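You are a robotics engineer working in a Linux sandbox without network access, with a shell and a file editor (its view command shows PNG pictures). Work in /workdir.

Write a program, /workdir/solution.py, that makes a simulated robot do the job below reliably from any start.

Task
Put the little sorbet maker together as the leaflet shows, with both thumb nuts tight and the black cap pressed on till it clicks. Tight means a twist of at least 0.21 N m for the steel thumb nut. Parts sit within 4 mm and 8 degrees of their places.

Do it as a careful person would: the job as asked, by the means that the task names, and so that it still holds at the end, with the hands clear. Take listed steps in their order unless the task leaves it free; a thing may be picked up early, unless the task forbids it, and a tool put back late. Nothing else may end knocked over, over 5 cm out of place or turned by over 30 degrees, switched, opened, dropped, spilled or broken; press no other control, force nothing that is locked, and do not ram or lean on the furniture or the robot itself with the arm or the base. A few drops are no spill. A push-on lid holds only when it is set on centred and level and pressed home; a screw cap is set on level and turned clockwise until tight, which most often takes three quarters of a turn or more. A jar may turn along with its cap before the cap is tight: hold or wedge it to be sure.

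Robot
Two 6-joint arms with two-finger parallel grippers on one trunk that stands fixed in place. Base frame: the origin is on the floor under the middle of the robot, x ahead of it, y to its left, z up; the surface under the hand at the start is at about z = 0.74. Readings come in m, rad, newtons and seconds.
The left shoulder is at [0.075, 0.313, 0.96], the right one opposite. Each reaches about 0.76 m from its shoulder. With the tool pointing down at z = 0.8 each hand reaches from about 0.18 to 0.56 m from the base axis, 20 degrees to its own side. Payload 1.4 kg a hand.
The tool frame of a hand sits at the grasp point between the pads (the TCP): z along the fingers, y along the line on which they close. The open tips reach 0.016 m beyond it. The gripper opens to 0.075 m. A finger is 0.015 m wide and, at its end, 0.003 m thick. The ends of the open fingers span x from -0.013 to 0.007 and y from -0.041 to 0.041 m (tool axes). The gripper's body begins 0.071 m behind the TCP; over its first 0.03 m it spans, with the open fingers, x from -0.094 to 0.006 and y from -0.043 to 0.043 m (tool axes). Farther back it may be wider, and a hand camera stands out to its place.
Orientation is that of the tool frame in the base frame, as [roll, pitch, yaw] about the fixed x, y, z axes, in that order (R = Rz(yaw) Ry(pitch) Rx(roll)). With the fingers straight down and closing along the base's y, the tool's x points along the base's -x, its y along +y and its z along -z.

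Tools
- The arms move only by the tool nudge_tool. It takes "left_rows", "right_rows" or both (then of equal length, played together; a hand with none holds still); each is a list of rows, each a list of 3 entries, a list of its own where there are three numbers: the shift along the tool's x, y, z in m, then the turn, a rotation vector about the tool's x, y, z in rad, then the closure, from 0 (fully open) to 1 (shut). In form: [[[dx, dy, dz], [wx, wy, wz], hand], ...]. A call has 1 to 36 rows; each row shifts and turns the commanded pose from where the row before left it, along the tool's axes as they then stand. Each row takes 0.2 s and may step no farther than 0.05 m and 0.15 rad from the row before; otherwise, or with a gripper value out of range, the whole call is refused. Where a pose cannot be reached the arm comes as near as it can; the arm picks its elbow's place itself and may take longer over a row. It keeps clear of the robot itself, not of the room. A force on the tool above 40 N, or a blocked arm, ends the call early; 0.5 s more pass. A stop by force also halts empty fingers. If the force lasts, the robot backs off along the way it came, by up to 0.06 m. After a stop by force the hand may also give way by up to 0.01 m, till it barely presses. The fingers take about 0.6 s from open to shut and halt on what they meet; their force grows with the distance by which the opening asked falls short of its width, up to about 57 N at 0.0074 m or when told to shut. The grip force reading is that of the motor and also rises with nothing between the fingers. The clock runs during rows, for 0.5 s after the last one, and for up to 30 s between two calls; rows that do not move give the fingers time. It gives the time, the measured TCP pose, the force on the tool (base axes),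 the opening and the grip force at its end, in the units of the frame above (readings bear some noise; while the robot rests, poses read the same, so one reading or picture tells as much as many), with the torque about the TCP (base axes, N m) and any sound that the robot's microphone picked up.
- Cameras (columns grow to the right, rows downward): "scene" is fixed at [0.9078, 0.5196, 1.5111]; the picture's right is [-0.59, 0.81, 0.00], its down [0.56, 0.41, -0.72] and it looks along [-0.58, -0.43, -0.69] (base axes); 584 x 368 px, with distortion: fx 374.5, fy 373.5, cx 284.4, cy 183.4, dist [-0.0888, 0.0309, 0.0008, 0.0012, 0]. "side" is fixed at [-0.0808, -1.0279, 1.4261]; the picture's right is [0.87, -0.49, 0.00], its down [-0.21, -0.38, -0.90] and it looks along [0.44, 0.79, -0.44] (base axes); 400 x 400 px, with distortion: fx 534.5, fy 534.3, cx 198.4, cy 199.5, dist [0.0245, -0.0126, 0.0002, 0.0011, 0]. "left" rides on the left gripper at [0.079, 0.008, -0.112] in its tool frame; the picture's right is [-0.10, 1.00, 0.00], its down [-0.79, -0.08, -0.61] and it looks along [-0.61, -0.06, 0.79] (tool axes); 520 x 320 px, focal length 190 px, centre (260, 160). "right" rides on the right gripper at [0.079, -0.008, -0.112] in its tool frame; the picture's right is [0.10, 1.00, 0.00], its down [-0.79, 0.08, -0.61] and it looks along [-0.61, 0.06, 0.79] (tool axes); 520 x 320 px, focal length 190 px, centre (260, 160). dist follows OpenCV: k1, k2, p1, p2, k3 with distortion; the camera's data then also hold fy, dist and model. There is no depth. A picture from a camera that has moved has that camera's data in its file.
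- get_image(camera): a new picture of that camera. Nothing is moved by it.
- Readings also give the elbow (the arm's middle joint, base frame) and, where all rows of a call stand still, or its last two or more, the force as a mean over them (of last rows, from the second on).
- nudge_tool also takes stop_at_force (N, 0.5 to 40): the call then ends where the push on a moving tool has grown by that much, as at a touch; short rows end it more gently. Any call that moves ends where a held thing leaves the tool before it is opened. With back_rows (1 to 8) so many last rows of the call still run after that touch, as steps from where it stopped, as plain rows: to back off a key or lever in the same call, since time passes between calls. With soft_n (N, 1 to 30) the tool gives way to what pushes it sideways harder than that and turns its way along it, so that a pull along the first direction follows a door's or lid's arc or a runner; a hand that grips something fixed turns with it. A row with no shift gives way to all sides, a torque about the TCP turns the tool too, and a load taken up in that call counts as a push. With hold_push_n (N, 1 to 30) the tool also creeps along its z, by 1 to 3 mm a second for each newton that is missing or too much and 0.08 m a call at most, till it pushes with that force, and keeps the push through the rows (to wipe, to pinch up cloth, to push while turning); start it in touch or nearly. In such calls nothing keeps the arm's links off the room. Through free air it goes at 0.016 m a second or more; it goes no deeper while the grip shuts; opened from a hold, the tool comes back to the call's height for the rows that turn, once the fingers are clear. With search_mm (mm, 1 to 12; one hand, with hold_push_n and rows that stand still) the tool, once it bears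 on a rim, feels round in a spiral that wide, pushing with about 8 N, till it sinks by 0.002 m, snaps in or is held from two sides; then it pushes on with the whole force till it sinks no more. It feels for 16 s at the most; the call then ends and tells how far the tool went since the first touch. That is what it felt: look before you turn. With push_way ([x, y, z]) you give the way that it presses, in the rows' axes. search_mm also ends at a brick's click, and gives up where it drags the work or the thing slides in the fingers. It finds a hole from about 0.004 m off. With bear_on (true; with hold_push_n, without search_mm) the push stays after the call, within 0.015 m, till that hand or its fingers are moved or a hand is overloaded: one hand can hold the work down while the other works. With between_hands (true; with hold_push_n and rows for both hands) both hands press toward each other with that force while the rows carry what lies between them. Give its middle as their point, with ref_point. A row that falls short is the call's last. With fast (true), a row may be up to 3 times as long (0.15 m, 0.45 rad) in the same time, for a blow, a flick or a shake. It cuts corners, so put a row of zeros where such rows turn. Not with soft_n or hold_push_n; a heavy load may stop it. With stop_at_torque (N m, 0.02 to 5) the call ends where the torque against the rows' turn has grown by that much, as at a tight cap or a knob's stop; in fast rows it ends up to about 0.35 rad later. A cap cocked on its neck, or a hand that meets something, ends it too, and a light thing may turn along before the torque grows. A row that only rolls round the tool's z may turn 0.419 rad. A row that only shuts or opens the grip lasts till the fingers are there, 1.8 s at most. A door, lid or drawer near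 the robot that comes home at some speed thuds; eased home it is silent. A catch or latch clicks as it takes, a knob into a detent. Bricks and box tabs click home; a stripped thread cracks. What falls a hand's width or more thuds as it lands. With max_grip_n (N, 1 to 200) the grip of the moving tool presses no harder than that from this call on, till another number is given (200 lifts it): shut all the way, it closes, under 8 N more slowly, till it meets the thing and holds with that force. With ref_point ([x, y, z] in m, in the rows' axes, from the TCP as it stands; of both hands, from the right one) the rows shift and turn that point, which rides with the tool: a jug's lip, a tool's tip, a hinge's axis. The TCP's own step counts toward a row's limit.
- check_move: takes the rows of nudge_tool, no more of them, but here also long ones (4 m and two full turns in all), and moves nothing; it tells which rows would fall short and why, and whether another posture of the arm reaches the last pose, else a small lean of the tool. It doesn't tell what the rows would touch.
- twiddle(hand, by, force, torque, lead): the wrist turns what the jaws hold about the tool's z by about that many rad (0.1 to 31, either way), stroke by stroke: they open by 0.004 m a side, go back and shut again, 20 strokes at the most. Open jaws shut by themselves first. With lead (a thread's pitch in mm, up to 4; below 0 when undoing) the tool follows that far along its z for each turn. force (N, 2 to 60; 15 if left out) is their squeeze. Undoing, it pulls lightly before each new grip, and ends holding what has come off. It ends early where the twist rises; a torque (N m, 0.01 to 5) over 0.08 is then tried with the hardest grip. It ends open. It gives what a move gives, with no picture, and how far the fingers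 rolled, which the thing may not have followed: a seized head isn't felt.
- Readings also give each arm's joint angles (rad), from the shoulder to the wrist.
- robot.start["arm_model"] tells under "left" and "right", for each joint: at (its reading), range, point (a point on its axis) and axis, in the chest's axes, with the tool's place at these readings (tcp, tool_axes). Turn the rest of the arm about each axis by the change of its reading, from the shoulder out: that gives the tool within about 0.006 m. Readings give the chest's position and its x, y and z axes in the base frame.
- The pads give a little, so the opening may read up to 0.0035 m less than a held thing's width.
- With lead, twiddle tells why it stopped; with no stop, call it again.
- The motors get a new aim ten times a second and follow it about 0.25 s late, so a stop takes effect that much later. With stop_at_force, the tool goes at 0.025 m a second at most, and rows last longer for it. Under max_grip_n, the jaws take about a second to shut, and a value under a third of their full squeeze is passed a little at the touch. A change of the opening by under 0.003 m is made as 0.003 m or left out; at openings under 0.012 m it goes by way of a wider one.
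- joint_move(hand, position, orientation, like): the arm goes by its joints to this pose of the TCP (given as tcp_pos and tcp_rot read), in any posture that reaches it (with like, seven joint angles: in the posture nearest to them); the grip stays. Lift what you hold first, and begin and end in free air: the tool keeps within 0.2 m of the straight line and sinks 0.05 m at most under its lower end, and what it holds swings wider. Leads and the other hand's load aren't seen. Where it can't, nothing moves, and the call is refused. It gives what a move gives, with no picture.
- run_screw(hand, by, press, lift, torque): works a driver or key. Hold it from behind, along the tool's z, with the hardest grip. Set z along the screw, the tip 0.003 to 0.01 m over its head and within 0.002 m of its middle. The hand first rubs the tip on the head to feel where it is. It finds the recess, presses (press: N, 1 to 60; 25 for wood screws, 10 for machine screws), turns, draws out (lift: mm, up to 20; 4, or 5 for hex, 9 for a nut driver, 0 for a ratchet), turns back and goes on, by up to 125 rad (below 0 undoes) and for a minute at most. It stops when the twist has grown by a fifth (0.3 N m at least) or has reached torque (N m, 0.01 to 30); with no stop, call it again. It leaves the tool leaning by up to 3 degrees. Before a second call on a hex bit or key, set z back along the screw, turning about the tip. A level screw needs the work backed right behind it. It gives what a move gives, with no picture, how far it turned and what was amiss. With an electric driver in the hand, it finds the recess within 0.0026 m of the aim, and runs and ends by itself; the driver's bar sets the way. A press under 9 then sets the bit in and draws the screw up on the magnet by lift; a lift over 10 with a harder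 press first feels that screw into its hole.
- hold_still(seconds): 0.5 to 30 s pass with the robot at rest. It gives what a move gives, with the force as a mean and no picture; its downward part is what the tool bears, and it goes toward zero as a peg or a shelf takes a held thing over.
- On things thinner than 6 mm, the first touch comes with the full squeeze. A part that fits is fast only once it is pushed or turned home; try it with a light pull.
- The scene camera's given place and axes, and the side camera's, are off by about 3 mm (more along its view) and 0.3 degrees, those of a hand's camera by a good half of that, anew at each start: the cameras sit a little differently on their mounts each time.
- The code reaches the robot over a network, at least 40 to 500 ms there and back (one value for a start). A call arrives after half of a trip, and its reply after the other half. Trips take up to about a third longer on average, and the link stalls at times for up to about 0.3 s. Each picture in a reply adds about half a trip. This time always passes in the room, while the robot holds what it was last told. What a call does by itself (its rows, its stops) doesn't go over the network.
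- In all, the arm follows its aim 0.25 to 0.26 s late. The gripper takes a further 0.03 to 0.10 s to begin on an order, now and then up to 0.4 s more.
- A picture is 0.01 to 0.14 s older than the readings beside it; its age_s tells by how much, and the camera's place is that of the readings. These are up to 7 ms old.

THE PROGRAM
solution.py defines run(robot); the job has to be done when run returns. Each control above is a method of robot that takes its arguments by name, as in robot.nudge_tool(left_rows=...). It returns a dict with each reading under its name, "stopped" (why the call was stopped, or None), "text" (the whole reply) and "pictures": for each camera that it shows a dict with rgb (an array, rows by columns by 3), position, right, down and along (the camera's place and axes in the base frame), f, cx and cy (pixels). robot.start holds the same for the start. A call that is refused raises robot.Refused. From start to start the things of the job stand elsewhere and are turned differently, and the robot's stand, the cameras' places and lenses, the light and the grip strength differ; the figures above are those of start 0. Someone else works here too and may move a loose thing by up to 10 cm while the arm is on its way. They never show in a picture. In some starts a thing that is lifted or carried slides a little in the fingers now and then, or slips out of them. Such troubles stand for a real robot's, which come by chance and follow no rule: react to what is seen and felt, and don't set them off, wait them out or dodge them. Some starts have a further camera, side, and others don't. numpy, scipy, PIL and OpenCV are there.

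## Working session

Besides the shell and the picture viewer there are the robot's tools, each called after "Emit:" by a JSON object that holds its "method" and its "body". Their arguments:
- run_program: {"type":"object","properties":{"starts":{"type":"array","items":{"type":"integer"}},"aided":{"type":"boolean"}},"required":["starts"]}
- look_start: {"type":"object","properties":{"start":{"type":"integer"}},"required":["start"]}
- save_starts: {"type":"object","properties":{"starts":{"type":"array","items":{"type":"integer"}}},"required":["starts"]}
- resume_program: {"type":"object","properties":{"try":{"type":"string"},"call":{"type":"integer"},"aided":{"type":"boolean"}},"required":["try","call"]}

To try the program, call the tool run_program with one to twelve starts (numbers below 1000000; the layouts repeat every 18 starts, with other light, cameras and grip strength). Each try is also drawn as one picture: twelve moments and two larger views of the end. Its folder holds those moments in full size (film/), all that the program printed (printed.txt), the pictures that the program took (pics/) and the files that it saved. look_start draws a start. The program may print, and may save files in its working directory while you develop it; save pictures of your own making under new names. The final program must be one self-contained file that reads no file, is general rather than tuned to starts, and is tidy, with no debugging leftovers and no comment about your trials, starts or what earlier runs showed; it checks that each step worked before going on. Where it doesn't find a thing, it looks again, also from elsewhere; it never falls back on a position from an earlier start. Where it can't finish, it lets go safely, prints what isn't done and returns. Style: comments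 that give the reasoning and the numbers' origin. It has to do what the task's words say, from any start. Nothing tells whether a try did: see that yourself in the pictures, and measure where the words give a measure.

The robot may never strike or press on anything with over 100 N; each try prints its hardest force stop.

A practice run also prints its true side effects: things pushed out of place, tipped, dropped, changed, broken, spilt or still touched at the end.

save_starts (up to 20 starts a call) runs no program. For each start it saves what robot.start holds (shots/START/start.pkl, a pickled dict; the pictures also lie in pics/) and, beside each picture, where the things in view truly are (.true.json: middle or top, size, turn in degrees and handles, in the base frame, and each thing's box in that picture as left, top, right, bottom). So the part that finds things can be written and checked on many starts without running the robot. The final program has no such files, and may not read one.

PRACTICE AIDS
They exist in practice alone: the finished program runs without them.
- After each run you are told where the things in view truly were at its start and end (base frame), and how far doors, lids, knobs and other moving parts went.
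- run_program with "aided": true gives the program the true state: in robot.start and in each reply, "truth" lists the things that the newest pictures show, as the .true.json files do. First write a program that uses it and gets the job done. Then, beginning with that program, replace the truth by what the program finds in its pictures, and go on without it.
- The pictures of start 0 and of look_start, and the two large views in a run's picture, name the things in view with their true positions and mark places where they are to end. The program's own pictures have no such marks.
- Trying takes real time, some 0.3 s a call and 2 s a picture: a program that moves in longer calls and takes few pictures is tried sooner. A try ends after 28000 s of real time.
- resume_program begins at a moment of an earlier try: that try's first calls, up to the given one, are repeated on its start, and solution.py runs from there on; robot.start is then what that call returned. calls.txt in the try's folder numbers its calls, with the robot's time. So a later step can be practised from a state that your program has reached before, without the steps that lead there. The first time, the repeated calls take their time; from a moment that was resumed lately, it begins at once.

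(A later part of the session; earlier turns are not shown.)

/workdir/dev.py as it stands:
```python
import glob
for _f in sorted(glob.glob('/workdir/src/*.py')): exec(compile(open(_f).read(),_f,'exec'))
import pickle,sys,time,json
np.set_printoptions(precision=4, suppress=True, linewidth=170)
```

```bash
cd /workdir; sed -n 1,260p src/k_job.py
```

```text
# ----------------------------------------------------------------------------
# The job.
# ----------------------------------------------------------------------------
def fmt(v, k=1e3): return np.round(np.asarray(v) * k, 1).tolist()  #dbg
def record(*args): pass  #dbg


class Step:
    """How a part goes in (lengths in mm).

    It ends with its origin at x and height in the pail's frame, and has play there. On the way down it passes
    entries: what it meets, at which height of that, and the play there if it is so little that it needs care.
    """

    def __init__(self, shape, mass, height, play, entries, x=0, yaw=0.0):
        self.shape, self.mass, self.height, self.play = shape, mass, height * MM, play * MM
        self.entries = [(target, level * MM, room * MM) for target, level, room in entries]
        # It comes from 20 mm over its first entry, and over the pail's rim.
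        self.top = (max(FLOOR[entries[0][0]] + entries[0][1], 145) + 20) * MM
        # All the right ways to sit; round parts and the nuts may come at any heading.
        self.keyed = shape in (DASHER, BRIDGE, CRANK)
        self.seats = upright(np.array([x, 0, height]) * MM, yaw) @ symmetries(PAIL if self.keyed else CAN)
        # The points of the part that have to be in line, in its own frame.
        self.probes = np.array([[x, 0, 0] for x in ((-STUD_X, STUD_X) if shape is BRIDGE else (0,))]) * MM


# The leaflet's order. The masses are from how far the arm sags, the plays from the shapes.
FLOOR = {PAIL: 0, CAN: 14, DASHER: 18, CRANK: 184}
STEPS = [Step(CAN, 0.28, 14, 1.3, [(PAIL, 30, 1.3)]),
         Step(DASHER, 0.15, 18, 5, [(CAN, 135, 0)]),
         Step(LID, 0.16, 142, 2.5, [(DASHER, 189, 0), (DASHER, 178, 0), (DASHER, 158, 0), (CAN, 135, 1.5)]),
         Step(BRIDGE, 0.42, 172, 0.9, [(DASHER, 196, 0), (DASHER, 185, 0), (PAIL, STUD_TOP, 0.9), (DASHER, 165, 0)]),
         Step(NUT, 0.05, 184, 0.2, [(PAIL, STUD_TOP, 0.6)], x=STUD_X),
         Step(NUT, 0.05, 184, 0.2, [(PAIL, STUD_TOP, 0.6)], x=-STUD_X),
         Step(CRANK, 0.1, 184, 2.5, [(DASHER, 196, 1.0), (DASHER, 185, 0)], yaw=90 * DEG),
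         Step(CAP, 0.01, 203, 2.5, [(CRANK, 30, 0.8)])]
HOVER = 4.5 * MM
HUB = 9 * MM        # the crank sags on its square, so only the middle of its hub tells where the shaft is
# A nut drops till its foot is at THREAD and then sinks by PITCH a turn.
THREAD, PITCH = 191.5 * MM, 1.25 * MM
FLAT = 60 * DEG


class Fitting:
    """A held part on its way to its seat."""

    def __init__(self, scene, move, step):
        self.scene, self.arm, self.step, self.pail = scene, move.arm, step, scene.part(PAIL)
        self.seat = min(step.seats, key=lambda seat: norm(difference(self.pail.pose @ seat, move.goal)))

    def at(self, shape, height):
        """The part's pose when its origin is at this height of the pail or of a thing in it."""
        target, pivot = self.scene.part(shape), HUB if shape is CRANK else height
        pose = self.pail.pose @ self.seat
        pose[:3, 3] = apply(target.pose, np.r_[self.seat[:2, 3], pivot]) + (height - pivot) * EZ
        if self.step.shape is CRANK:
            pose = pose @ spin(2, wrap(heading(target.pose) - heading(pose), 90 * DEG))
        return pose

    def hand(self, shape, height):
        return self.at(shape, height) @ inv(self.arm.grip)

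    def above(self, shape, height):
        """How far the part's highest probe is above that."""
        probes = self.step.probes
        return (apply(self.arm.pose @ self.arm.grip, probes) - apply(self.at(shape, height), probes))[:, 2].max()


class Job(Scene):
    # ---- Taking and leaving parts ----
    def arrive(self, arm, T, up):
        """Come down on T from up above it."""
        path = arm.reach(line(shift(up) @ T, T, norm(up) / 4.5))
        # Joints that the way down hardly moves get a run-up of their own, or friction would leave them anywhere.
        travel = path[-1] - path[0]
        way = np.where(np.abs(travel) > 0.004, np.sign(travel), np.where(arm.way < 0, -1, 1))
        path -= np.outer(np.linspace(1, 0, len(path)), way * np.maximum(0.016 - np.abs(travel), 0))
        path[-1] = arm.solve(T, way)
        back = np.linspace(arm.goal, path[0], 2 + int(np.abs(path[0] - arm.goal).max() / 0.04))[1:]
        arm.run([*back, path[0], *path[1:-1], (path[-2] + 3 * path[-1]) / 4, path[-1]])
        print('   arrive', fmt(difference(arm.pose, T)), fmt(arm.q - arm.goal), fmt(arm.bias))  #dbg
        arm.learn()

    def grasp(self, move, mass):
        """Close the fingers on a part."""
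        arm, body = move.arm, move.body
        self.park(self.other(arm))
        arm.closure, arm.opening = 1 - move.opening / FULL_OPENING, max(arm.opening, move.opening)
        up, height = way_in(body.pose @ move.hand), hover_height(body, body.pose @ move.hand)

        def hand(over):
            return shift(up * over) @ body.pose @ move.hand

        first = self.approach(arm, arm.reach(hand(height)), body)
        self.go(arm, arm.reach(hand(height)))
        arm.resync()
        first.spread = 2.5 * VIEW_SPREAD
        self.sighted([first, self.look(arm)], body)
        for _ in range(3):
            self.arrive(arm, hand(height - 0.016), up * 0.02)
            if norm(difference(arm.pose, arm.target)[:3]) < 0.3 * (move.opening - move.width) - MM:
                break
        arm.run(arm.straight(hand(0), 0.006))
        miss = difference(hand(0), arm.pose)[:3]
        if norm(miss) > 1.5 * MM:
            arm.run(arm.straight(shift(np.clip(0.7 * miss, -0.003, 0.003)) @ arm.target, 0.001))
        print('  at pick', fmt(miss), fmt(difference(arm.pose, hand(0))))  #dbg
        arm.play_rows(arm.finger_rows(0), max_grip_n=200)
        print('  closed', fmt(difference(arm.pose, hand(0))), arm.opening, arm.reply[arm.side + '_grasp_force'])  #dbg
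        if not max(move.width - 0.006, 0.0025) < arm.opening < move.width + 0.004:
            body.lost = True
            raise Trouble(f"the fingers closed to {arm.opening / MM:.0f} mm on the {body.shape.name}")
        arm.held, arm.grip = body, inv(arm.pose) @ body.pose
        arm.load = np.r_[apply(arm.grip, body.shape.middle), mass]

    def lift(self, arm, height):
        arm.run(arm.straight(shift(0, 0, height) @ arm.target, 0.006))
        print('  lifted', fmt(difference(arm.pose, arm.target)), arm.opening, fmt(arm.force, 1))  #dbg
        self.check_grip(arm, self.look(arm))

    def check_grip(self, arm, view):
        """See how the part sits in the fingers; it may have slid in them, or out of them."""
        body = arm.held
        others = self.but(body)
        # A small part's lean hardly shows, so it counts as unchanged unless another one fits clearly better.
        lean = 0.012 if body.shape in (NUT, CAP, LID) else 0.03
        new = Body(body.shape, shift(align(view, body, others, 0.004)) @ body.pose, [0.0012] * 3 + [lean] * 3, body.pose)
        fit([view], [new], others, trust=0.2)
        print('  grip', fmt(difference(new.pose, body.pose)), round(new.score, 2), round(new.seen), arm.opening)  #dbg
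        if new.score < 0.62 and new.seen > 15:
            slid = refine([view], body.shape, body.pose, others, 0.01, 0.2)
            print('  slid?', fmt(difference(slid.pose, body.pose)), round(slid.score, 2), round(slid.seen))  #dbg
            new = slid if slid.score > new.score + 0.1 and slid.seen > 15 else new
        record([view], [new], others)  #dbg
        if arm.opening < 0.0025:
            arm.held, arm.load, body.lost = None, NO_LOAD, True
            raise Trouble(f"the {body.shape.name} has slipped out of the fingers")
        arm.grip = inv(view.tool) @ new.pose

    def release(self, arm, opening):
        body = arm.held
        body.pose = arm.pose @ arm.grip
        arm.held, arm.load = None, NO_LOAD
        arm.freeze()
        arm.play_rows(arm.rows([arm.goal]) + arm.finger_rows(opening))
        T = arm.target
        arm.run(arm.straight(shift(way_in(T) * hover_height(body, T)) @ T, 0.008))

    def set_down(self, move):
        """Put the held part on the table."""
        arm, body = move.arm, move.body
        self.travel(arm, arm.reach(shift(0, 0, LIFT) @ move.goal @ inv(arm.grip)))
        self.check_grip(arm, self.look(arm))
        arm.run(arm.straight(shift(0, 0, -0.003) @ move.goal @ inv(arm.grip), 0.004))
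        self.release(arm, move.opening)
        body.pose = move.goal
        self.sighted([self.look(arm)], body)

    # ---- Measuring a part against the pail, with both hands' cameras ----
    def loosen(self, body, spread):
        """The bodies for a fit: body, the pail about where it is, and its contents where they sit in it."""
        pail = self.part(PAIL)
        pail.expected, pail.spread = upright(pail.position, heading(pail.pose)), [0.002] * 3 + [0.003, 0.003, 0.01]
        body.expected, body.spread = body.pose, spread
        return [body, *self.assembled]

    def bring_observer(self, fitting):
        """Put the other hand's camera where it best tells how the held part lies to what it has to meet."""
        arm, step, observer = fitting.arm, fitting.step, self.other(fitting.arm)
        shape, height, _ = max(step.entries, key=lambda entry: entry[2])
        postures = [arm.reach(fitting.hand(*place)) for place in ((shape, height + HOVER), (PAIL, step.top), (PAIL, step.height))]
        others = self.but(arm.held, *self.assembled)
        own, hand = self.imagine(arm, postures[0]), arm_as_body(arm)
        own.blockers, hand.pose = [], own.tool
        bodies = self.loosen(Body(step.shape, own.tool @ arm.grip), [0.002] * 3 + [0.02] * 3)
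        # How the probes shift against the target when the cameras and the bodies move; height matters less.
        probes, target = apply(bodies[0].pose, step.probes), bodies.index(self.part(shape))
        J = np.zeros((len(probes), 2 + len(bodies), 3, 6))
        for k, sign in ((0, 1), (target, -1)):
            J[:, 2 + k] = [sign * carried(probe - bodies[k].position)[:3] * [[1], [1], [0.4]] for probe in probes]
        J = J.swapaxes(1, 2).reshape(3 * len(probes), -1)
        centre = probes.mean(0)
        options = [view for view in self.lookouts(observer, centre, self.room(observer, postures=postures), 120)
                   if unit(view.camera[:3, 3] - centre)[2] > 0.15][:50]
        if not options:
            raise Trouble(f"the {observer.side} hand finds no place to watch from")
        options[0].spread = LOOSE_VIEW
        known = prior_equations([own, options[0]], bodies, np.zeros((2, 6)))[0]
        index = np.r_[0:6, 12:len(known)]
        known[np.ix_(index, index)] += 0.03 * edge_equations([own], bodies, others, 1)[0]

        def doubt(view):
            view.blockers, H = [hand], known.copy()
            H[6:, 6:] += 0.03 * edge_equations([view], bodies, others, 1)[0]
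            return np.trace(J @ np.linalg.solve(H, J.T))

        best = min(options, key=doubt)
        print('  observer options', len(options), best.q.round(2), fmt(best.camera[:3, 3] - centre), fmt(np.sqrt(doubt(best) / len(probes))))  #dbg
        self.travel(observer, best.q)

    def measure(self, arm, body):
        """Fit the part, the pail and its contents to both hands' pictures; the working hand's camera sets the frame."""
        pail, own = self.part(PAIL), self.look(arm)
        if arm.held:
            self.check_grip(arm, own)
        self.sighted([own], pail)
        side, others = self.look(self.other(arm)), self.but(body, *self.assembled)
        register(side, self.assembled, [body, *others])
        lean = 0.04 if not arm.held else 0.012 if body.shape in (NUT, CAP, LID) else 0.02
        bodies = self.loosen(body, [0.002] * 3 + [lean] * 3)
        old = [b.pose for b in bodies]  #dbg
        cameras = fit([own, side], bodies, others, trust=0.1)
        for b, o in zip(bodies, old): print('  measured', b.shape.name, fmt(difference(b.pose, o)), round(b.score, 2), round(b.seen), fmt(difference(inv(pail.pose) @ b.pose, np.eye(4))) if b is not pail else (fmt(b.position), fmt(tilt(b.pose)), fmt(side.rest))) if b.seen > 10 else 0  #dbg
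        record([own, side], bodies, others, cameras)  #dbg
        if pail.score < 0.45:
            pail.lost = True
            raise Trouble("the pail is not where it was")
        if arm.held:
            arm.grip = inv(own.tool) @ body.pose

    def settle(self, body, fitting):
        """Check that a part that was let go sits right, and from then on fit it as riding on the pail."""
        step, rest = fitting.step, inv(fitting.pail.pose) @ body.pose
        miss = difference(rest, fitting.seat)
        print('  released at', fmt(miss))  #dbg
        # A part that has caught on something is 7 mm high at the least; the crank sags by 4 degrees.
        if (body.score < 0.35 or norm(miss[:2]) > step.play + 0.003 or abs(miss[2]) > 0.0035
                or norm(miss[3:] * [1, 1, step.keyed]) > 7.5 * DEG):
            body.lost = body.score < 0.45
            raise Trouble(f"the {body.shape.name} does not sit right")
        position = fitting.seat[:3, 3] + np.r_[miss[:2], 0] * min(1, step.play / norm(miss[:2]))
        body.expected = make_pose(position, rest[:3, :3]) if body.shape is CRANK else upright(position, heading(rest))
        lean = 0.015 if body.shape is CRANK else 0.002
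        body.base, body.spread = fitting.pail, [0.3 * MM + 0.25 * step.play] * 2 + [0.4 * MM, lean, lean, 0.02]
        self.assembled.append(body)
        # What goes over the dasher's shaft pulls it to within a millimetre of its own middle.
        if body.shape in (LID, BRIDGE, CRANK):
            dasher = self.part(DASHER)
            dasher.expected = upright(np.r_[apply(body.expected, HUB * EZ)[:2], FLOOR[DASHER] * MM], heading(dasher.expected))
            dasher.spread = [0.7 * MM] * 2 + dasher.spread[2:]

    # ---- Fitting a part ----
    def trim(self, arm, probes, wanted, tolerance):
        """Set the wrist so that the shoulder alone will lower the probes (tool frame) onto the wanted points.

        A joint that moves stops anywhere within some mrad, but one at rest stays put. So only the joints that
        have to are moved, again and again till the readings agree.
        """
        joints = np.arange(3, 4 + len(probes))
        for _ in range(9):
            now = apply(arm.pose, probes)
            J = np.array([jacobian(arm.frames, point)[:3] for point in now])
            dip = (wanted - now)[:, 2].mean() / J[:, 2, 1].mean()
            miss = (now + J[..., 1] * dip - wanted)[:, :2]
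            print('    trim', fmt(miss), fmt((now - wanted)[:, 2]))  #dbg
            levers = J[:, :2, joints].reshape(-1, len(joints))
            change = np.zeros(6)
            change[joints] = np.linalg.lstsq(levers, -miss.ravel(), rcond=None)[0]
            change[joints] *= np.abs(change[joints]) * np.abs(levers).max(0) > 0.4 * tolerance
```

```bash
cd /workdir; sed -n 260,500p src/k_job.py; cat t9.py; cat rec.py; cat build.sh
```

```text
            change[joints] *= np.abs(change[joints]) * np.abs(levers).max(0) > 0.4 * tolerance
            if norm(miss).max() < tolerance or not change.any():
                return
            arm.freeze()
            goal = arm.goal + np.clip(change, -0.04, 0.04)
            run_up = np.sign(change) * np.maximum(np.abs(goal - arm.goal), 0.016)
            arm.run([goal - run_up * share for share in (1, 1, 0.7, 0.4, 0.15, 0)])
            arm.bias += 0.2 * np.clip(arm.goal - arm.q, -0.01, 0.01) * (change != 0)

    def dip(self, fitting, shape, height):
        """Lower the part past an entry by the shoulder alone, which is about level with it; tells if it went in."""
        arm = fitting.arm
        arm.freeze()
        for drop in (fitting.above(shape, height) + 0.006, 0.004):
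            turn = drop / arm.pressing()[1]
            arm.run(np.linspace(arm.goal, arm.goal + turn * np.eye(6)[1], 5)[1:])
            print('  dip', shape.name, fmt(height), fmt(apply(arm.pose @ arm.grip, fitting.step.probes) - apply(fitting.at(shape, height), fitting.step.probes)), fmt(arm.force, 1))  #dbg
            # Friction holds a free part back by up to 3 mm; one that is stuck stays about level with the entry.
            if not -0.004 < fitting.above(shape, height) < -0.001:
                break
        return fitting.above(shape, height) < -0.004

    def sink(self, fitting, shape, height):
        """Lower the part straight past an entry; tells if it went in."""
        for depth in (0.006, 0.009):
            fitting.arm.run(fitting.arm.straight(fitting.hand(shape, height - depth), 0.004))
            print('  sink', shape.name, fmt(height), fmt(fitting.above(shape, height)))  #dbg
            if not -0.004 < fitting.above(shape, height) < -0.001:
                break
        return fitting.above(shape, height) < -0.004

    def feel_for(self, fitting, shape, height):
        """Rub the part on the entry in a widening spiral, so that it drops in where it is nearly in line."""
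        arm = fitting.arm
        # The arm gives 5 mm a newton sideways, so the part's own spiral is some millimetres narrower.
        rows = np.arange(1, 61)
        radius = np.interp(rows, [0, 6, 54, 60], [0, 0.002, 0.008, 0])
        twist = (0.12 if fitting.step.shape is CRANK else 0.02) * np.sin(0.47 * rows) * np.minimum(radius / 0.004, 1)
        circles = shift(radius[:, None] * np.c_[np.cos(0.8 * rows), np.sin(0.8 * rows), 0 * rows])
        path = arm.reach(circles @ fitting.at(shape, height) @ spin(2, twist) @ inv(arm.grip))
        arm.run(path, np.outer(np.interp(rows, [0, 3, 57, 60], [0, 2.5, 2.5, 0]), arm.pressing()))
        print('  felt', fmt(difference(arm.pose @ arm.grip, fitting.at(shape, height))))  #dbg
        return self.sink(fitting, shape, height)

    def enter(self, fitting, shape, height, play):
        """Bring the held part past one entry; tells if that worked."""
        arm, step = fitting.arm, fitting.step
        if fitting.above(shape, height) > 0.025:
            arm.run(arm.straight(fitting.hand(shape, height + HOVER + 0.012)))
        if not play:
            if step.entries[0][:2] == (shape, height):
                self.arrive(arm, fitting.hand(shape, height + HOVER), 0.012 * EZ)
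            return self.sink(fitting, shape, height) or self.feel_for(fitting, shape, height)
        for _ in range(2):
            self.arrive(arm, fitting.hand(shape, height + HOVER), 0.012 * EZ)
            self.measure(arm, arm.held)
            self.trim(arm, apply(arm.grip, step.probes), apply(fitting.at(shape, height), step.probes), 0.5 * play)
            if self.dip(fitting, shape, height) or self.feel_for(fitting, shape, height):
                return True
        return False

    def insert(self, fitting):
        """Carry the held part over its place and lower it through all entries."""
        arm, step = fitting.arm, fitting.step
        self.park(self.other(arm))
        self.check_grip(arm, self.approach(arm, arm.reach(fitting.hand(PAIL, step.top)), fitting.pail))
        self.go(arm, arm.reach(fitting.hand(PAIL, step.top)))
        arm.resync()
        for _ in range(2):
            self.bring_observer(fitting)
            self.measure(arm, arm.held)
            if all(self.enter(fitting, *entry) for entry in step.entries):
                return
            arm.run(arm.straight(fitting.hand(PAIL, step.top)))
        raise Trouble(f"the {step.shape.name} does not go in")

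    def screw(self, fitting, move):
        """Run a nut down its stud stroke by stroke, till it is tight."""
        arm, seat = fitting.arm, fitting.step.height
        height = np.clip(seat + fitting.above(PAIL, seat), seat, THREAD)

        def angle():
            """How far the hand has turned clockwise from the start of its stroke."""
            return (heading(fitting.at(PAIL, seat)) - heading(arm.pose @ arm.grip) + FLAT) % (6 * FLAT) - FLAT

        def arc(end, pace, pitch=PITCH):
            angles = np.linspace(angle(), end, 2 + int(abs(end - angle()) / pace))
            over = np.maximum(height - seat - pitch * (angles - angles[0]) / (6 * FLAT), 0)
            return arm.reach(shift(np.outer(over, EZ)) @ fitting.at(PAIL, seat) @ spin(2, -angles) @ inv(arm.grip))

        # It takes about 6 turns; the first stroke also presses the nut on its thread.
        for stroke in range(int(9 * 6 * FLAT / move.stroke)):
            if angle() > move.stroke - 10 * DEG:
                arm.grip = inv(move.hand)
                back = arc((angle() + 10 * DEG) % FLAT - 10 * DEG, 0.14, 0)
                arm.play_rows(arm.finger_rows(move.width + 0.016) + arm.rows([*back, back[-1]]) + arm.finger_rows(0))
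                self.look(arm)  #dbg
            start, path = angle(), arc(move.stroke, 0.11 if height > seat + 1.5 * PITCH else 0.06)
            force = np.interp(range(len(path)), [0, 2, len(path) - 3, len(path) - 1], [0, 2, 2, 0]) * (stroke == 0)
            stopped = arm.follow(path, np.outer(force, arm.pressing()), stop_at_torque=0.2, max_grip_n=20)
            height -= PITCH * (angle() - start) / (6 * FLAT)
            print('   stroke', stroke, round(start / DEG), round(angle() / DEG), 'h', fmt(height), fmt(arm.q - arm.goal), 'off', fmt((arm.pose @ arm.grip)[:3, 3] - fitting.at(PAIL, height)[:3, 3]), 'tq', fmt(arm.torque), 'open', arm.opening, arm.reply[arm.side + '_grasp_force'])  #dbg
            if stopped and self.tighten(arm, arc, angle):
                return
        raise Trouble("a nut does not get tight")

    def tighten(self, arm, arc, angle):
        arm.play_rows(arm.finger_rows(0), max_grip_n=200)
        return arm.follow(arc(angle() + 15 * DEG, 0.008), stop_at_torque=0.4)

    def press(self, fitting):
        """Push the held cap down, harder and harder, till it clicks."""
        arm = fitting.arm
        arm.run(arm.straight(fitting.hand(CRANK, 0.019), 0.004))
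        down, force, clicked = arm.pressing(), 0, False
        while force < 36 and not clicked:
            arm.run([arm.goal] * 4, np.outer(force + np.arange(1, 5), down))
            force, clicked = force + 4, "click" in arm.reply["text"]
            print('  press', force, fmt(fitting.above(CRANK, 0.019)), fmt(difference(arm.pose, arm.target)), fmt(arm.force, 1))  #dbg
        arm.run([arm.goal] * 4, np.outer(force * np.array([0.7, 0.4, 0.2, 0]), down))
        if not clicked:
            raise Trouble("the cap has not clicked")

    def place(self, move, step, started):
        """Bring the held part to its seat, unless it is started there already; fasten it, let go and check it."""
        arm, fitting = move.arm, Fitting(self, move, step)
        if started:
            self.bring_observer(fitting)
        else:
            self.insert(fitting)
        try:
            if step.shape is NUT:
                self.screw(fitting, move)
            elif step.shape is CAP:
                self.press(fitting)
            else:
                arm.run(arm.straight(fitting.hand(PAIL, step.height - 0.003), 0.004))
            print('  seat', fmt(difference(arm.pose @ arm.grip, fitting.at(PAIL, step.height))), fmt(arm.force, 1))  #dbg
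        finally:
            self.release(arm, move.width + 0.016)
        self.measure(arm, move.body)
        self.settle(move.body, fitting)

    # ---- Choosing what to do next ----
    def started(self, body, step):
        """Whether a nut or the cap is on its pin already, so that it must not be pulled at."""
        miss = difference(inv(self.part(PAIL).pose) @ body.pose, step.seats[0])
        return body.shape in (NUT, CAP) and norm(miss[:2]) < 0.005 and abs(miss[2]) < 0.011 and tilt(body.pose) < 0.2

    def lift_for(self, body, step):
        """How far a part has to be lifted; one that has caught in the pail must go back past all entries."""
        x, y, z = apply(inv(self.part(PAIL).pose), body.position)
        return max(LIFT, step.top - z) if np.hypot(x, y) < 0.075 or z > 0.1 else LIFT

    def move_to_seat(self, body, step):
        return plan_move(self.arms, self.room, body, self.lift_for(body, step), self.part(PAIL).pose @ step.seats,
                         step.top - step.height, step.shape is NUT)

    def move_aside(self, body, step):
        """A move to a spot on the table from which the part can then be taken to its seat."""
        for poses in itertools.islice(free_spots(body.shape, self.part(BENCH), self.but(body)), 8):
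            move, pose = plan_move(self.arms, self.room, body, self.lift_for(body, step), poses, LIFT), body.pose
            if move.arm:
                body.pose = move.goal
                useful, body.pose = self.move_to_seat(body, step).arm, pose
                if useful:
                    return move
        return Move()

    def move_held(self, arm, goals, rise, screw=False):
        """The best move to one of the goals with the hold that the arm has."""
        opening, hand = arm.opening + 0.016, inv(arm.grip)
        costs, strokes = setting_costs(self.room(arm, opening, [arm.held]), hand[None], goals, rise, screw)
        k = costs.argmin()
        return Move(costs[0, k], arm, arm.held, arm.opening, opening, hand, goals[k], strokes[0, k]) if costs[0, k] < np.inf else Move()

    def put_aside(self, arm):
        self.park(self.other(arm))
        for poses in free_spots(arm.held.shape, self.part(BENCH), self.but(arm.held)):
            if (move := self.move_held(arm, poses, LIFT)).arm:
                return self.set_down(move)
        raise DeadEnd(f"there is no room to set the {arm.held.shape.name} down")

    def advance(self, step, keep_hold):
        """Make one move toward the end of a step."""
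        bodies = [body for body in self.things if body.shape is step.shape and body not in self.assembled]
        for body in self.but(*(arm.held for arm in self.arms)):
            if body.lost and (body.shape in (PAIL, CAN, DASHER) or all(each.lost for each in bodies) and body in bodies):
                self.locate(body)
        for arm in self.arms:
            if arm.held:
                move = self.move_held(arm, self.part(PAIL).pose @ step.seats, step.top - step.height, step.shape is NUT)
                return self.place(move, step, False) if move.arm and keep_hold else self.put_aside(arm)
        for arm in self.arms:
            self.park(arm)
        bodies = [body for body in bodies if self.started(body, step)] or [body for body in bodies if not body.lost]
        move = min((self.move_to_seat(body, step) for body in bodies), key=lambda move: move.cost)
        direct = move.arm is not None
        if not direct:
            move = min((self.move_aside(body, step) for body in bodies), key=lambda move: move.cost)
        if not move.arm:
            raise DeadEnd(f"no way was found to take the {step.shape.name}")
        print(step.shape.name, move.arm.side, round(move.cost, 1), 'direct', direct, 'width', fmt(move.width), 'pitch', round(np.arccos(-(move.goal @ move.hand)[2, 2]) / DEG), 't', move.arm.reply['t'])  #dbg
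        body = move.body
        started, lift = direct and self.started(body, step), self.lift_for(body, step)
        if started:
            body.pose = min(body.pose @ symmetries(body.shape), key=lambda T: (heading(move.goal) - heading(T)) % (2 * np.pi))
        self.grasp(move, step.mass)
        if not started:
            self.lift(move.arm, lift)
        return self.place(move, step, started) if direct else self.set_down(move)

    def back_off(self):
        """After a trouble: open empty fingers, and raise the hands straight up out of the work."""
        for arm in self.arms:
            if arm.held and arm.opening < 0.0025:
                arm.held.lost, arm.held, arm.load = True, None, NO_LOAD
            arm.freeze()
            if not arm.held and arm.closure > 0.9:
                arm.play_rows(arm.finger_rows(arm.opening + 0.016))
            room = self.room(arm)
            lowest = apply(arm.pose, room.hand[:, :3])[:, 2].min()
            path = arm.solve(line(arm.target, shift(0, 0, max(self.ceiling() + 0.01 - lowest, 0)) @ arm.target), arm.play)
            arm.follow(list(itertools.takewhile(lambda q: joint_room(q) > 0.02 and room.gap(q)[0] > -0.01, path)))

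    def do(self, step):
        count, keep_hold, reason = len(self.assembled), False, f"the {step.shape.name} cannot be held right"
        for _ in range(8):
            try:
                self.advance(step, keep_hold)
            except Trouble as trouble:
                print("Trouble:", trouble, 't', max(a.reply['t'] for a in self.arms))  #dbg
                # If only the pail has moved, the hold on the part is as good as before.
                reason, keep_hold = trouble, self.part(PAIL).lost
                self.back_off()
            if len(self.assembled) > count:
                return
        raise DeadEnd(reason)

def _tighten(self, arm, arc, angle):
    self.variant += 1
    grip = [20, 200, 32][self.variant % 3]
    print('  tighten grip', grip, 'axis', fmt(arm.pose[:3, 2], 1))
    self.look(arm)
    arm.play_rows(arm.finger_rows(0), max_grip_n=grip)
    a0, o0 = angle(), arm.opening
    path = arc(a0 + 24 * DEG, 0.5 * DEG); path = path[:len(path) // 3 * 3].reshape(-1, 3, 6)
    rate = (path[-1, -1] - path[0, 0]) / (24 * DEG); top = 0
    for k, part in enumerate(path):
        stopped = arm.follow(part)
        work = (STIFFNESS * (arm.goal - arm.q)) @ rate; top = max(top, arm.torque[2])
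        print('    tight %.1f %.1f work %.2f' % (1.5 * k + 1, (angle() - a0) / DEG, work), fmt(arm.goal - arm.q), 'tq', fmt(arm.torque), fmt(arm.force, 1), 'open', arm.opening, arm.reply[arm.side + '_grasp_force'])
        if k % 2: self.look(arm)
        if stopped or arm.opening > o0 + 0.0012 or work > 1.3: break
    arm.freeze(); arm.follow([arm.goal] * 2); self.look(arm)
    return stopped or work > 0.3 or arm.opening > o0 + 0.0012
Job.tighten = _tighten
def run(robot):
    robot=Recorder(robot); J=Job(robot)
    print(_os.getcwd()); J.variant=int(abs(robot.start['left_tcp_pos'][0])*1e4)
    try:
        J.survey(); checkpoint(J,'survey')
        for k,step in enumerate(STEPS):
            try: J.do(step)
            except DeadEnd as t:
                print('FAILED',t)
                if step.shape is not NUT or any(a.held for a in J.arms): break
            checkpoint(J,f'{k}{step.shape.name}')
        for a in J.arms: J.park(a)
        J.look(J.arms[0])
    except Exception: print(_tb.format_exc())


import pickle as _pk, time as _tm, traceback as _tb, os as _os, builtins as _bi
_LOG=[]; _SHOTS=[]
def print(*a,**k):
    if not _LOG: _LOG.append(open('log.txt','w',buffering=1))
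    _bi.print(*a,**k,file=_LOG[0])
_PARTS={'little sorbet pail':'pail','little cream can':'can','little dasher':'dasher','can lid':'lid','iron bridge':'bridge','little crank':'crank','steel thumb nut':'nut','shaft cap':'cap'}
class Recorder:
    def __init__(s, robot): s._r=robot; s.start=robot.start; s.Refused=robot.Refused; s.n=0; s.known=set(); s.f=open('log.pks','wb'); _pk.dump(robot.start,s.f)
    def __getattr__(s, name):
        def call(**kw):
            try: r=getattr(s._r,name)(**kw)
            except s.Refused as e: print('REFUSED',name,e); raise
            s.n+=1; _pk.dump((name,kw,r),s.f); s.f.flush()
            if name=='get_image':
                for t in r.get('truth',[]):
                    key=(t['name'],tuple(t['centre']),t['yaw'],t['tilt'])
                    if t['name'] in _PARTS and key not in s.known:
                        s.known.add(key); print('      T',s.n,_PARTS[t['name']],t['centre'],t['yaw'],t['tilt'],t['foot_top_z'])
            return r
        return call
_SH={s.name:s for s in (BENCH,PAIL,CAN,DASHER,LID,BRIDGE,NUT,CRANK,CAP,UNSEEN.shape)}
_CL={c.__name__:c for c in (Arm,Body,View,Move,Shape,Job,Fitting,Step)}
class _P(_pk.Pickler):
    def persistent_id(s,o):
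        if isinstance(o,Recorder): return ('robot',)
        if isinstance(o,Shape) and _SH.get(o.name) is o: return ('shape',o.name)
        if isinstance(o,type) and _CL.get(o.__name__) is o: return ('class',o.__name__)
def _load(path,robot=None):
    class U(_pk.Unpickler):
        def persistent_load(s,p): return robot if p[0]=='robot' else _SH[p[1]] if p[0]=='shape' else _CL[p[1]]
    return U(open(path,'rb')).load()
def _light(v):
    v=copy.copy(v); v.field=v.tints=v.colour=None; return v
def record(views,bodies,others,cameras=None):
    if not _SHOTS: _SHOTS.append(open('shots.pks','wb')); _SHOTS.append(0)
    views=[_light(v) for v in views[-4:]]
    for v in views:
        v.arm=copy.copy(v.arm); v.arm.reply=v.arm.held=None; v.rgb=cv2.imencode('.png',v.rgb)[1]; v.clear=cv2.imencode('.png',v.clear)[1]
    _P(_SHOTS[0]).dump((views,bodies,others,cameras)); _SHOTS[0].flush(); _SHOTS[1]+=1
    _LOG[0].write('[%d]'%(_SHOTS[1]-1))
def checkpoint(job,tag,*more):
    job.calls=job.robot.n; job.more=more; keep=job.last_view; job.last_view={a:_light(v) for a,v in keep.items()}
    _P(open(f'state_{tag}.pkl','wb')).dump(job); job.last_view=keep
    print('== checkpoint',tag,'call',job.robot.n,'t',max(a.reply['t'] for a in job.arms),'real %.0f'%(_tm.time()-_T0))
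def restore(robot,path):
    job=_load(path,robot); robot.n=job.calls
    return job
_T0=_tm.time()
#!/bin/bash
# build.sh mains... : solution.py = src/*.py + mains
cat src/*.py "$@" > solution.py; python3 -m py_compile solution.py
```

View /workdir/start0/pics/000_scene.png

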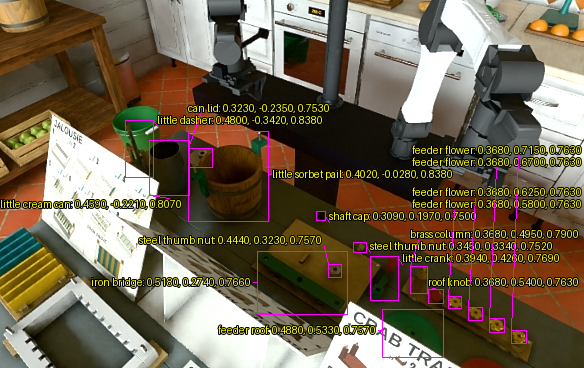

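```bash
cd /workdir; cat mock.py; cat devlib.py; ls runs; df -h . | tail -1; free -m; nproc
```

```text
"""Kinematic stand-in for the robot, to run the job's logic offline: python3 mock.py main.py layout..."""
import os; os.environ['OMP_NUM_THREADS']=os.environ['OPENBLAS_NUM_THREADS']='1'
import sys; sys.path.insert(0,'/workdir')
import devlib, dev
from devlib import *
G=dev.__dict__
class Fake:
    Refused=ValueError
    def __init__(s,J):
        s.J=J; s.cmd={a.side:forward(a.side,a.q) for a in J.arms}; s.open={h:.075 for h in s.cmd}; s.t=0; s.calls=s.rows=s.pics=0; s.turn=0; s.start=None; s.width=.02; s.pushes=0; s.low=1
    def reply(s,stopped=None,text=''):
        r=dict(stopped=stopped,text=text,t=round(s.t,1))
        for a in s.J.arms:
            h=a.side; q=inverse(h,s.cmd[h]); assert joint_room(q)>-0.02,('out of reach',h,q)
            q=q-a.bias-FRICTION_LAG*a.way+gravity_torque(joint_frames(h,q),a.load,np.zeros(5))/STIFFNESS
            if s.pushes and a.held: q=a.goal
            T=forward(h,q)
            r.update({h+'_tcp_pos':T[:3,3],h+'_tcp_rot':Rotation.from_matrix(T[:3,:3]).as_euler('xyz'),h+'_opening':s.open[h],h+'_ft_force':[0,0,0],h+'_ft_torque':[0,0,0],h+'_grasp_force':0,h+'_joint angles':[0]*7})
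        return r
    def nudge_tool(s,left_rows=None,right_rows=None,stop_at_torque=None,**kw):
        h='left' if left_rows else 'right'; rows=left_rows or right_rows; assert 1<=len(rows)<=36; s.calls+=1; s.t+=.6
        arm=s.J.arms[h=='right']; s.pushes=s.pushes+1 if 'press' in [f.name for f in __import__('traceback').extract_stack()] else 0
        for d,w,c in rows:
            assert norm(np.array(d))<=.05 and norm(np.array(w))<=.15 and 0<=c<=1; s.rows+=1; s.t+=.2
            old=s.cmd[h]; s.cmd[h]=old@moved(np.eye(4),np.r_[d,w]); s.open[h]=max(.075*(1-c),s.width)
            if stop_at_torque:
                s.turn-=difference(s.cmd[h],old)[5]
                if s.turn>6.1*2*np.pi: s.turn-=.03; return s.reply('stopped: torque')
        return s.reply(text='click' if s.pushes==5 else '')
    def joint_move(s,hand,position,orientation,like):
        s.calls+=1; s.t+=.9; s.cmd[hand]=make_pose(position,Rotation.from_euler('xyz',orientation).as_matrix()); return s.reply()
def one(s):
    S,V,tr=survey_of(RUNS[s],'lev'); J=Job.__new__(Job); J.__dict__.update(S.__dict__); R=J.robot=Fake(J); J.assembled=[J.part(PAIL)]; out=[]
    for a in J.arms: a.robot=R; a.skew=np.zeros(6); J.last_view[a]=[v for v in V if v.arm is a][0]; a.read(R.reply())
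    def look(arm):
        R.pics+=1; v=J.imagine(arm,arm.q); v.opening=arm.opening; v.clear=cv2.erode(v.free_mask(4),np.ones((5,5)),borderValue=0); v.blockers=[arm_as_body(J.other(arm))]; J.last_view[arm]=v; return v
    J.look=look; G['search']=lambda views,shape,poses,shifts,others=():(poses[len(poses)//2],.5)
    G['print']=(lambda *a:out.append(' '.join(map(str,a)))) 
    g=J.grasp
    def grasp(move,mass): R.width=max(move.width-.001,.004); R.turn=0; g(move,mass)
    J.grasp=grasp; t0=time.process_time(); o=[]
    for step in STEPS:
        try: J.do(step); o.append(step.shape.name+' %.0f'%R.t)
        except DeadEnd as e: o.append('FAILED %s'%e); b=[b for b in J.things if b.shape is step.shape and b not in J.assembled][0]; b.base=J.part(PAIL); b.expected=step.seats[0]; b.spread=[1e-3]*6; b.pose=b.base.pose@b.expected; J.assembled.append(b)
    open(f'tmp/mock{s}.txt','w').write('\n'.join(out))
    return '%2d '%s+' | '.join(o)+' calls %d rows %d pics %d cpu %.0f'%(R.calls,R.rows,R.pics,time.process_time()-t0)+''.join('\n     '+l for l in out if l.startswith('Trouble'))
if __name__=='__main__': print('\n'.join(pmap(one,[int(x) for x in sys.argv[1:]] or RUNS)))
from dev import *
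import types,os
def arms_of(st):
    rb=types.SimpleNamespace(start=st); return {h:Arm(rb,h) for h in('left','right')}
def load9(path):
    st,log=pickle.load(open(path,'rb')); A=arms_of(st); V=[]
    for l in log:
        a=A[l['h']]
        if 'cmd' in l:
            a.read(l['r']); a.play=np.sign(l['cmd'][0]-np.array(l['r'][l['h']+'_joint angles'])[[0,1,3,4,5,6]])*([-1,1,1,1,1,-1] if l['h']=='left' else [1,1,1,1,-1,1])
        else: a.play=l['play']; a.opening=l['opening']
        v=View(a,l['pic']); v.tag=l.get('tag',''); v.l=l; V.append(v)
    return st,A,V
def calibrated(path,redo=False):
    st,A,V=load9(path); c=path.replace('log.pkl','cal.pkl')
    if redo or not os.path.exists(c):
        t=time.time();n=calibrate(list(A.values()),V,[find_features(v) for v in V]); print(path,time.time()-t,n)
        pickle.dump(([a.errors for a in A.values()],[v.rest for v in V]),open(c,'wb'))
    e,r=pickle.load(open(c,'rb'))
    for a,x in zip(A.values(),e): a.errors=x
    for v,x in zip(V,r): v.rest=x; v.place(x)
    return st,A,V
def truth(st):
    tr={}
    for t in st['truth']: tr.setdefault(t['name'],[]).append(t)
    return tr
def overlay(view,bodies,scale=4,box=None,others=(),draw=True,pad=10,size=None):
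    im=view.rgb[...,::-1]; P=[visible_edges(view,b,[o for o in (*bodies,*others) if o is not b])[1] for b in bodies]
    if box is None:
        a=np.vstack(P) if sum(map(len,P)) else np.array([[0,0],[519,319]]); lo=np.maximum(a.min(0)-pad,0).astype(int); hi=np.minimum(a.max(0)+pad,[520,320]).astype(int)
    else: lo,hi=np.array(box[:2]),np.array(box[2:])
    if size: scale=size/max(hi-lo)
    im=cv2.resize(im[lo[1]:hi[1],lo[0]:hi[0]],None,fx=scale,fy=scale,interpolation=cv2.INTER_CUBIC)
    if draw:
        for p,c in zip(P,[(255,0,255),(255,255,0),(0,255,255),(0,0,255)]*5):
            for u in (p-lo+0.5)*scale-0.5: cv2.circle(im,tuple(np.round(u*4).astype(int)),3,c,-1,cv2.LINE_AA,2)
    return cv2.rotate(im,cv2.ROTATE_180)
def montage(ims,cols,path='tmp/a.png'):
    H=max(i.shape[0] for i in ims);W=max(i.shape[1] for i in ims)
    ims=[cv2.copyMakeBorder(i,0,H-i.shape[0],0,W-i.shape[1],0) for i in ims]
    while len(ims)%cols: ims.append(np.zeros_like(ims[0]))
    cv2.imwrite(path,np.vstack([np.hstack(ims[i:i+cols]) for i in range(0,len(ims),cols)]))
def crop(view,c,r,size=400):
    u,d=view.project(np.array(c)); k=r/d*view.f
    M=np.array([[-2*k/size,0,u[0]+k],[0,-2*k/size,u[1]+k]])
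    return cv2.warpAffine(view.rgb[...,::-1],M,(size,size),flags=cv2.INTER_CUBIC|cv2.WARP_INVERSE_MAP)
def dimfit(views,maker,params,pose,free=None,reaches=(4,3,2,2,1.5,1.5,1,1,0.8,0.8,0.8),spread=None,others=(),sig=3.0,verbose=True):
    """fit pose + dimensions; maker(**params)->Shape"""
    params=dict(params); free=list(params) if free is None else free; p0=dict(params); n=len(free)
    spread=np.r_[[0.01]*3,[0.01,0.01,0.1]] if spread is None else np.array(spread)
    stiff=np.r_[spread,[sig]*n,np.tile(VIEW_SPREAD,len(views))]**-2.0
    rests=np.zeros((len(views),6)); pose0=pose
    for reach in reaches:
        S=maker(**params); H=np.diag(stiff); g=stiff*np.r_[difference(pose,pose0),[params[k]-p0[k] for k in free],rests.ravel()]
        Sd=[]
        for k in free:
            for d in (1e-3,-1e-3):
                s=maker(**{**params,k:params[k]+d})
                if len(s.points)==len(S.points): break
            Sd.append((s,d))
        fo=to=0
        for k,v in enumerate(views):
            v.place(v.rest+rests[k]); b=Body(S,pose)
            pts,px,nr,w=visible_edges(v,b,others)
            if len(pts)==0: continue
            eye=apply(inv(pose),v.camera[:3,3]); allp=S.edges_from(eye)[0]
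            from scipy.spatial import cKDTree
            idx=cKDTree(apply(pose,allp)).query(pts)[1]
            off,s=edge_offsets(v,px,nr,reach); fo+=w@(s*np.exp(-.5*(off/.7)**2)); to+=w.sum()
            w=w*s/(1+(off/reach)**2)**2/(0.5*reach)**2
            bp=(nr[:,None]@v.by_point(pts))[:,0]
            J=np.zeros((len(pts),len(stiff))); J[:,:3]=bp; J[:,3:6]=np.cross(pts-pose[:3,3],bp)
            for j,(sd,d) in enumerate(Sd):
                q=sd.edges_from(eye)[0]
                if len(q)==len(allp): J[:,6+j]=(((q-allp)[idx]/d@pose[:3,:3].T)*bp).sum(1)
            J[:,6+n+6*k:6+n+6*k+6]=np.c_[-bp,-np.cross(pts-v.camera[:3,3],bp)]
            H+=J.T*w@J; g-=J.T@(w*off)
        C=np.linalg.inv(H); st=-C@g; pose=moved(pose,st[:6])
        for j,k in enumerate(free): params[k]+=st[6+j]
        rests+=st[6+n:].reshape(-1,6)
    for k,v in enumerate(views): v.place(v.rest+rests[k])
    sd=np.sqrt(np.diag(C))
    if verbose: print('pos',pose[:3,3],'yaw %.1f tilt %.1f score %.2f'%(heading(pose)/DEG,tilt(pose)/DEG,fo/to),' '.join('%s=%.2f(%.2f)'%(k,params[k],sd[6+j]) for j,k in enumerate(free)))
    return Body(maker(**params),pose),params
def ortho(V,z,x0,x1,y0,y1,step=0.001,n=None):
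    X,Y=np.meshgrid(np.arange(x1,x0,-step),np.arange(y1,y0,-step),indexing='ij'); P=np.dstack([X,Y,0*X+z]); S=[]
    for v in V:
        px,d=v.project(P); ok=(sample(v.clear,px)>.99)&(d>0.05)&(d<0.55)
        if ok.mean()>0.05: S.append(np.where(ok[...,None],sample(v.rgb,px).astype(np.float32),np.nan))
    import warnings; warnings.simplefilter('ignore')
    return np.nan_to_num(np.nanmedian(S,0)).astype(np.uint8)[...,::-1].copy()
def layout(s):
    out={}
    for f in glob.glob(f'/workdir/shots/{s}/pics/*.true.json'):
        j=json.load(open(f)); j=j if isinstance(j,list) else j.get('things',j)
        for t in j:
            l=out.setdefault(t['name'],[])
            if not any(np.allclose(t['centre'],u['centre']) for u in l): l.append(t)
    return out
NAMES={'little sorbet pail':PAIL,'little cream can':CAN,'little dasher':DASHER,'can lid':LID,'iron bridge':BRIDGE,'little crank':CRANK,'steel thumb nut':NUT,'shaft cap':CAP}
def middle(S): return (S.points.min(0)+S.points.max(0))/2 if S is not CAP else np.array([0,0,.01])
def sub(path,*pairs):
    s=open(path).read()
    for a,b in pairs:
        assert s.count(a)==1,(path,s.count(a),a); s=s.replace(a,b)
    open(path,'w').write(s)
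def survey_of(run,stage='cal'):
    """Scene + calibrated survey views of a recorded run"""
    st,log=pickle.load(open(f'/workdir/runs/{run}/log.pkl','rb')); meta=pickle.load(open(f'/workdir/runs/{run}/views.pkl','rb'))
    S=Scene(types.SimpleNamespace(start=st)); A={a.side:a for a in S.arms}; V=[]; tr={}
    pics=[(r,log[i-1][2]) for i,(n,k,r) in enumerate(log) if n=='get_image']
    for (side,play,op),(r,before) in zip(meta,pics):
        a=A[side]; a.read(before); a.play,a.opening=play,op; V.append(View(a,r['pictures'][side]))
        for t in r.get('truth',[]):
            l=tr.setdefault(t['name'],[])
            if not any(np.allclose(t['centre'],u['centre'],atol=.003) for u in l): l.append(t)
    c=f'/workdir/runs/{run}/{stage}.pkl'
    if stage=='cal' and not os.path.exists(c):
        S.tracks=calibrate(S.arms,V[:24]); save_stage(run,stage,S,V)
    e,r,S.tracks,things=pickle.load(open(c,'rb'))
    for a in S.arms: a.skew=np.mean([v.skew for v in V if v.arm is a],0)
    for v in V: v.q=v.arm.angles(v.reading)
    for a,x in zip(S.arms,e): a.errors=x.copy(); a.q=a.goal=PARK*MIRROR[a.side]; a.aim=forward(a.side,a.q)
    for v,x in zip(V,r): v.rest=x; v.place(x)
    S.things=[]; S.hazards=[]
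    for n,P,sc in things: b=Body(SHAPES[n],P); b.score=sc; S.things.append(b)
    return S,V,tr
SHAPES={s.name:s for s in [BENCH,*NAMES.values()]}
def save_stage(run,stage,S,V):
    pickle.dump(([a.errors for a in S.arms],[v.rest for v in V],S.tracks,[(b.shape.name,b.pose,b.score) for b in S.things if b.shape.name!='unseen']),open(f'/workdir/runs/{run}/{stage}.pkl','wb'))
RUNS={int(p.split('start')[1]):os.path.basename(p) for p in glob.glob('/workdir/runs/01[123]_start*')}
RUNS=dict(sorted(RUNS.items()))
def tname(S): return [k for k in NAMES if NAMES[k] is S][0]
def miss(b,tr):
    d=[apply(b.pose,middle(b.shape))-t['centre'] for t in tr.get(tname(b.shape),[])]
    return min(d,key=norm) if d else np.ones(3)
def pmap(f,xs):
    import multiprocessing as mp
    cv2.setNumThreads(1)
    with mp.Pool(2) as p: return p.map(f,list(xs),1)
def _dev_unpickle(path,robot=None):
    SH={s.name:s for s in (BENCH,PAIL,CAN,DASHER,LID,BRIDGE,NUT,CRANK,CAP,UNSEEN.shape)}
    class U(pickle.Unpickler):
        def persistent_load(s,p): return robot if p[0]=='robot' else SH[p[1]] if p[0]=='shape' else globals()[p[1]]
    return U(open(path,'rb')).load()
def revive(v):
    v.clear=np.uint8(v.clear>0)*np.uint8(255)
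    smooth = cv2.GaussianBlur(v.rgb.astype(np.float32), (0, 0), 0.6)
    v.colour = cv2.cvtColor(smooth, cv2.COLOR_RGB2YCrCb) * np.float32([1, 1.5, 1.5])
    r, g, b = np.moveaxis(smooth, 2, 0)
    v.tints = np.uint8(255*np.clip(np.dstack([14 * (g - r) / (r + g + 20) - 0.7, 8 * (r - 2.2 * g) / (r + g + b + 20) - 0.25, 2.5 - smooth.max(2) / 35]), 0, 1))
    v.field = cv2.GaussianBlur(edge_field(v.colour, v.faint) * (v.clear>0)[..., None], (0, 0), 0.8)
def _stream(path,cls=pickle.Unpickler):
    f=open(path,'rb')
    while True:
        try: yield cls(f).load()
        except EOFError: return
class _U(pickle.Unpickler):
    def persistent_load(s,p): return None if p[0]=='robot' else {**SHAPES,'unseen':UNSEEN.shape}[p[1]] if p[0]=='shape' else globals()[p[1]]
def shots_of(run,which=None):
    out={}
    for k,s in enumerate(_stream(f'/workdir/runs/{run}/shots.pks',_U)):
        if which is None or (which(s) if callable(which) else k in which):
            for v in s[0]:
                v.rgb=cv2.imdecode(v.rgb,1); v.clear=np.pad(v.free_mask(3)[2:-2,2:-2],2); revive(v)
                for b in v.blockers: b.shape.middle,b.shape.size=(b.shape.low+b.shape.high)/2,norm(b.shape.high-b.shape.low)
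            out[k]=s
    return out
def log_of(run):
    L=list(_stream(f'/workdir/runs/{run}/log.pks')); return L[0],L[1:]
def state_of(run,tag,st=None):
    return _dev_unpickle(f'/workdir/runs/{run}/state_{tag}.pkl')
def views_of(J,log,lo,hi):
    """rebuild the Views of calls lo..hi (1-based) with the calibration of the checkpoint J"""
    A={a.side:a for a in J.arms}; V=[]; before=None
    for i,(n,k,r) in enumerate(log[:hi],1):
        if n!='get_image': before=r if isinstance(r,dict) else before
        elif i>=lo and k['camera'] in A:
            for a in A.values(): a.read({**before,'text':'','stopped':None})
            a=A[k['camera']]; a.play=np.zeros(6); v=View(a,r['pictures'][a.side]); v.blockers=[arm_as_body(J.other(a))]; v.call=i; v.truth=r.get('truth'); V.append(v)
    return V
002_start0
003_start0
004_start0
005_start0
005_start1
005_start16
005_start9
006_start1
007_start1
007_start2
008_start1
009_start12
009_start17
010_start1
011_start0
011_start2
012_start1
012_start3
012_start4
012_start5
012_start6
012_start7
012_start8
012_start9
013_start10
013_start11
013_start12
013_start13
013_start14
013_start15
013_start16
013_start17
014_start9
015_start9
016_start9
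017_start1
017_start5
017_start7
017_start9
018_start1
018_start10
018_start12
018_start16
018_start2
018_start5
018_start7
018_start9
019_start19
019_start23
019_start25
019_start27
019_start28
019_start30
020_start1
021_start1
/dev/vda        252G  4.7G   77G   6% /
               total        used        free      shared  buff/cache   available
Mem:            3984         337        3694          13         154        3647
Swap:              0           0           0
2
```

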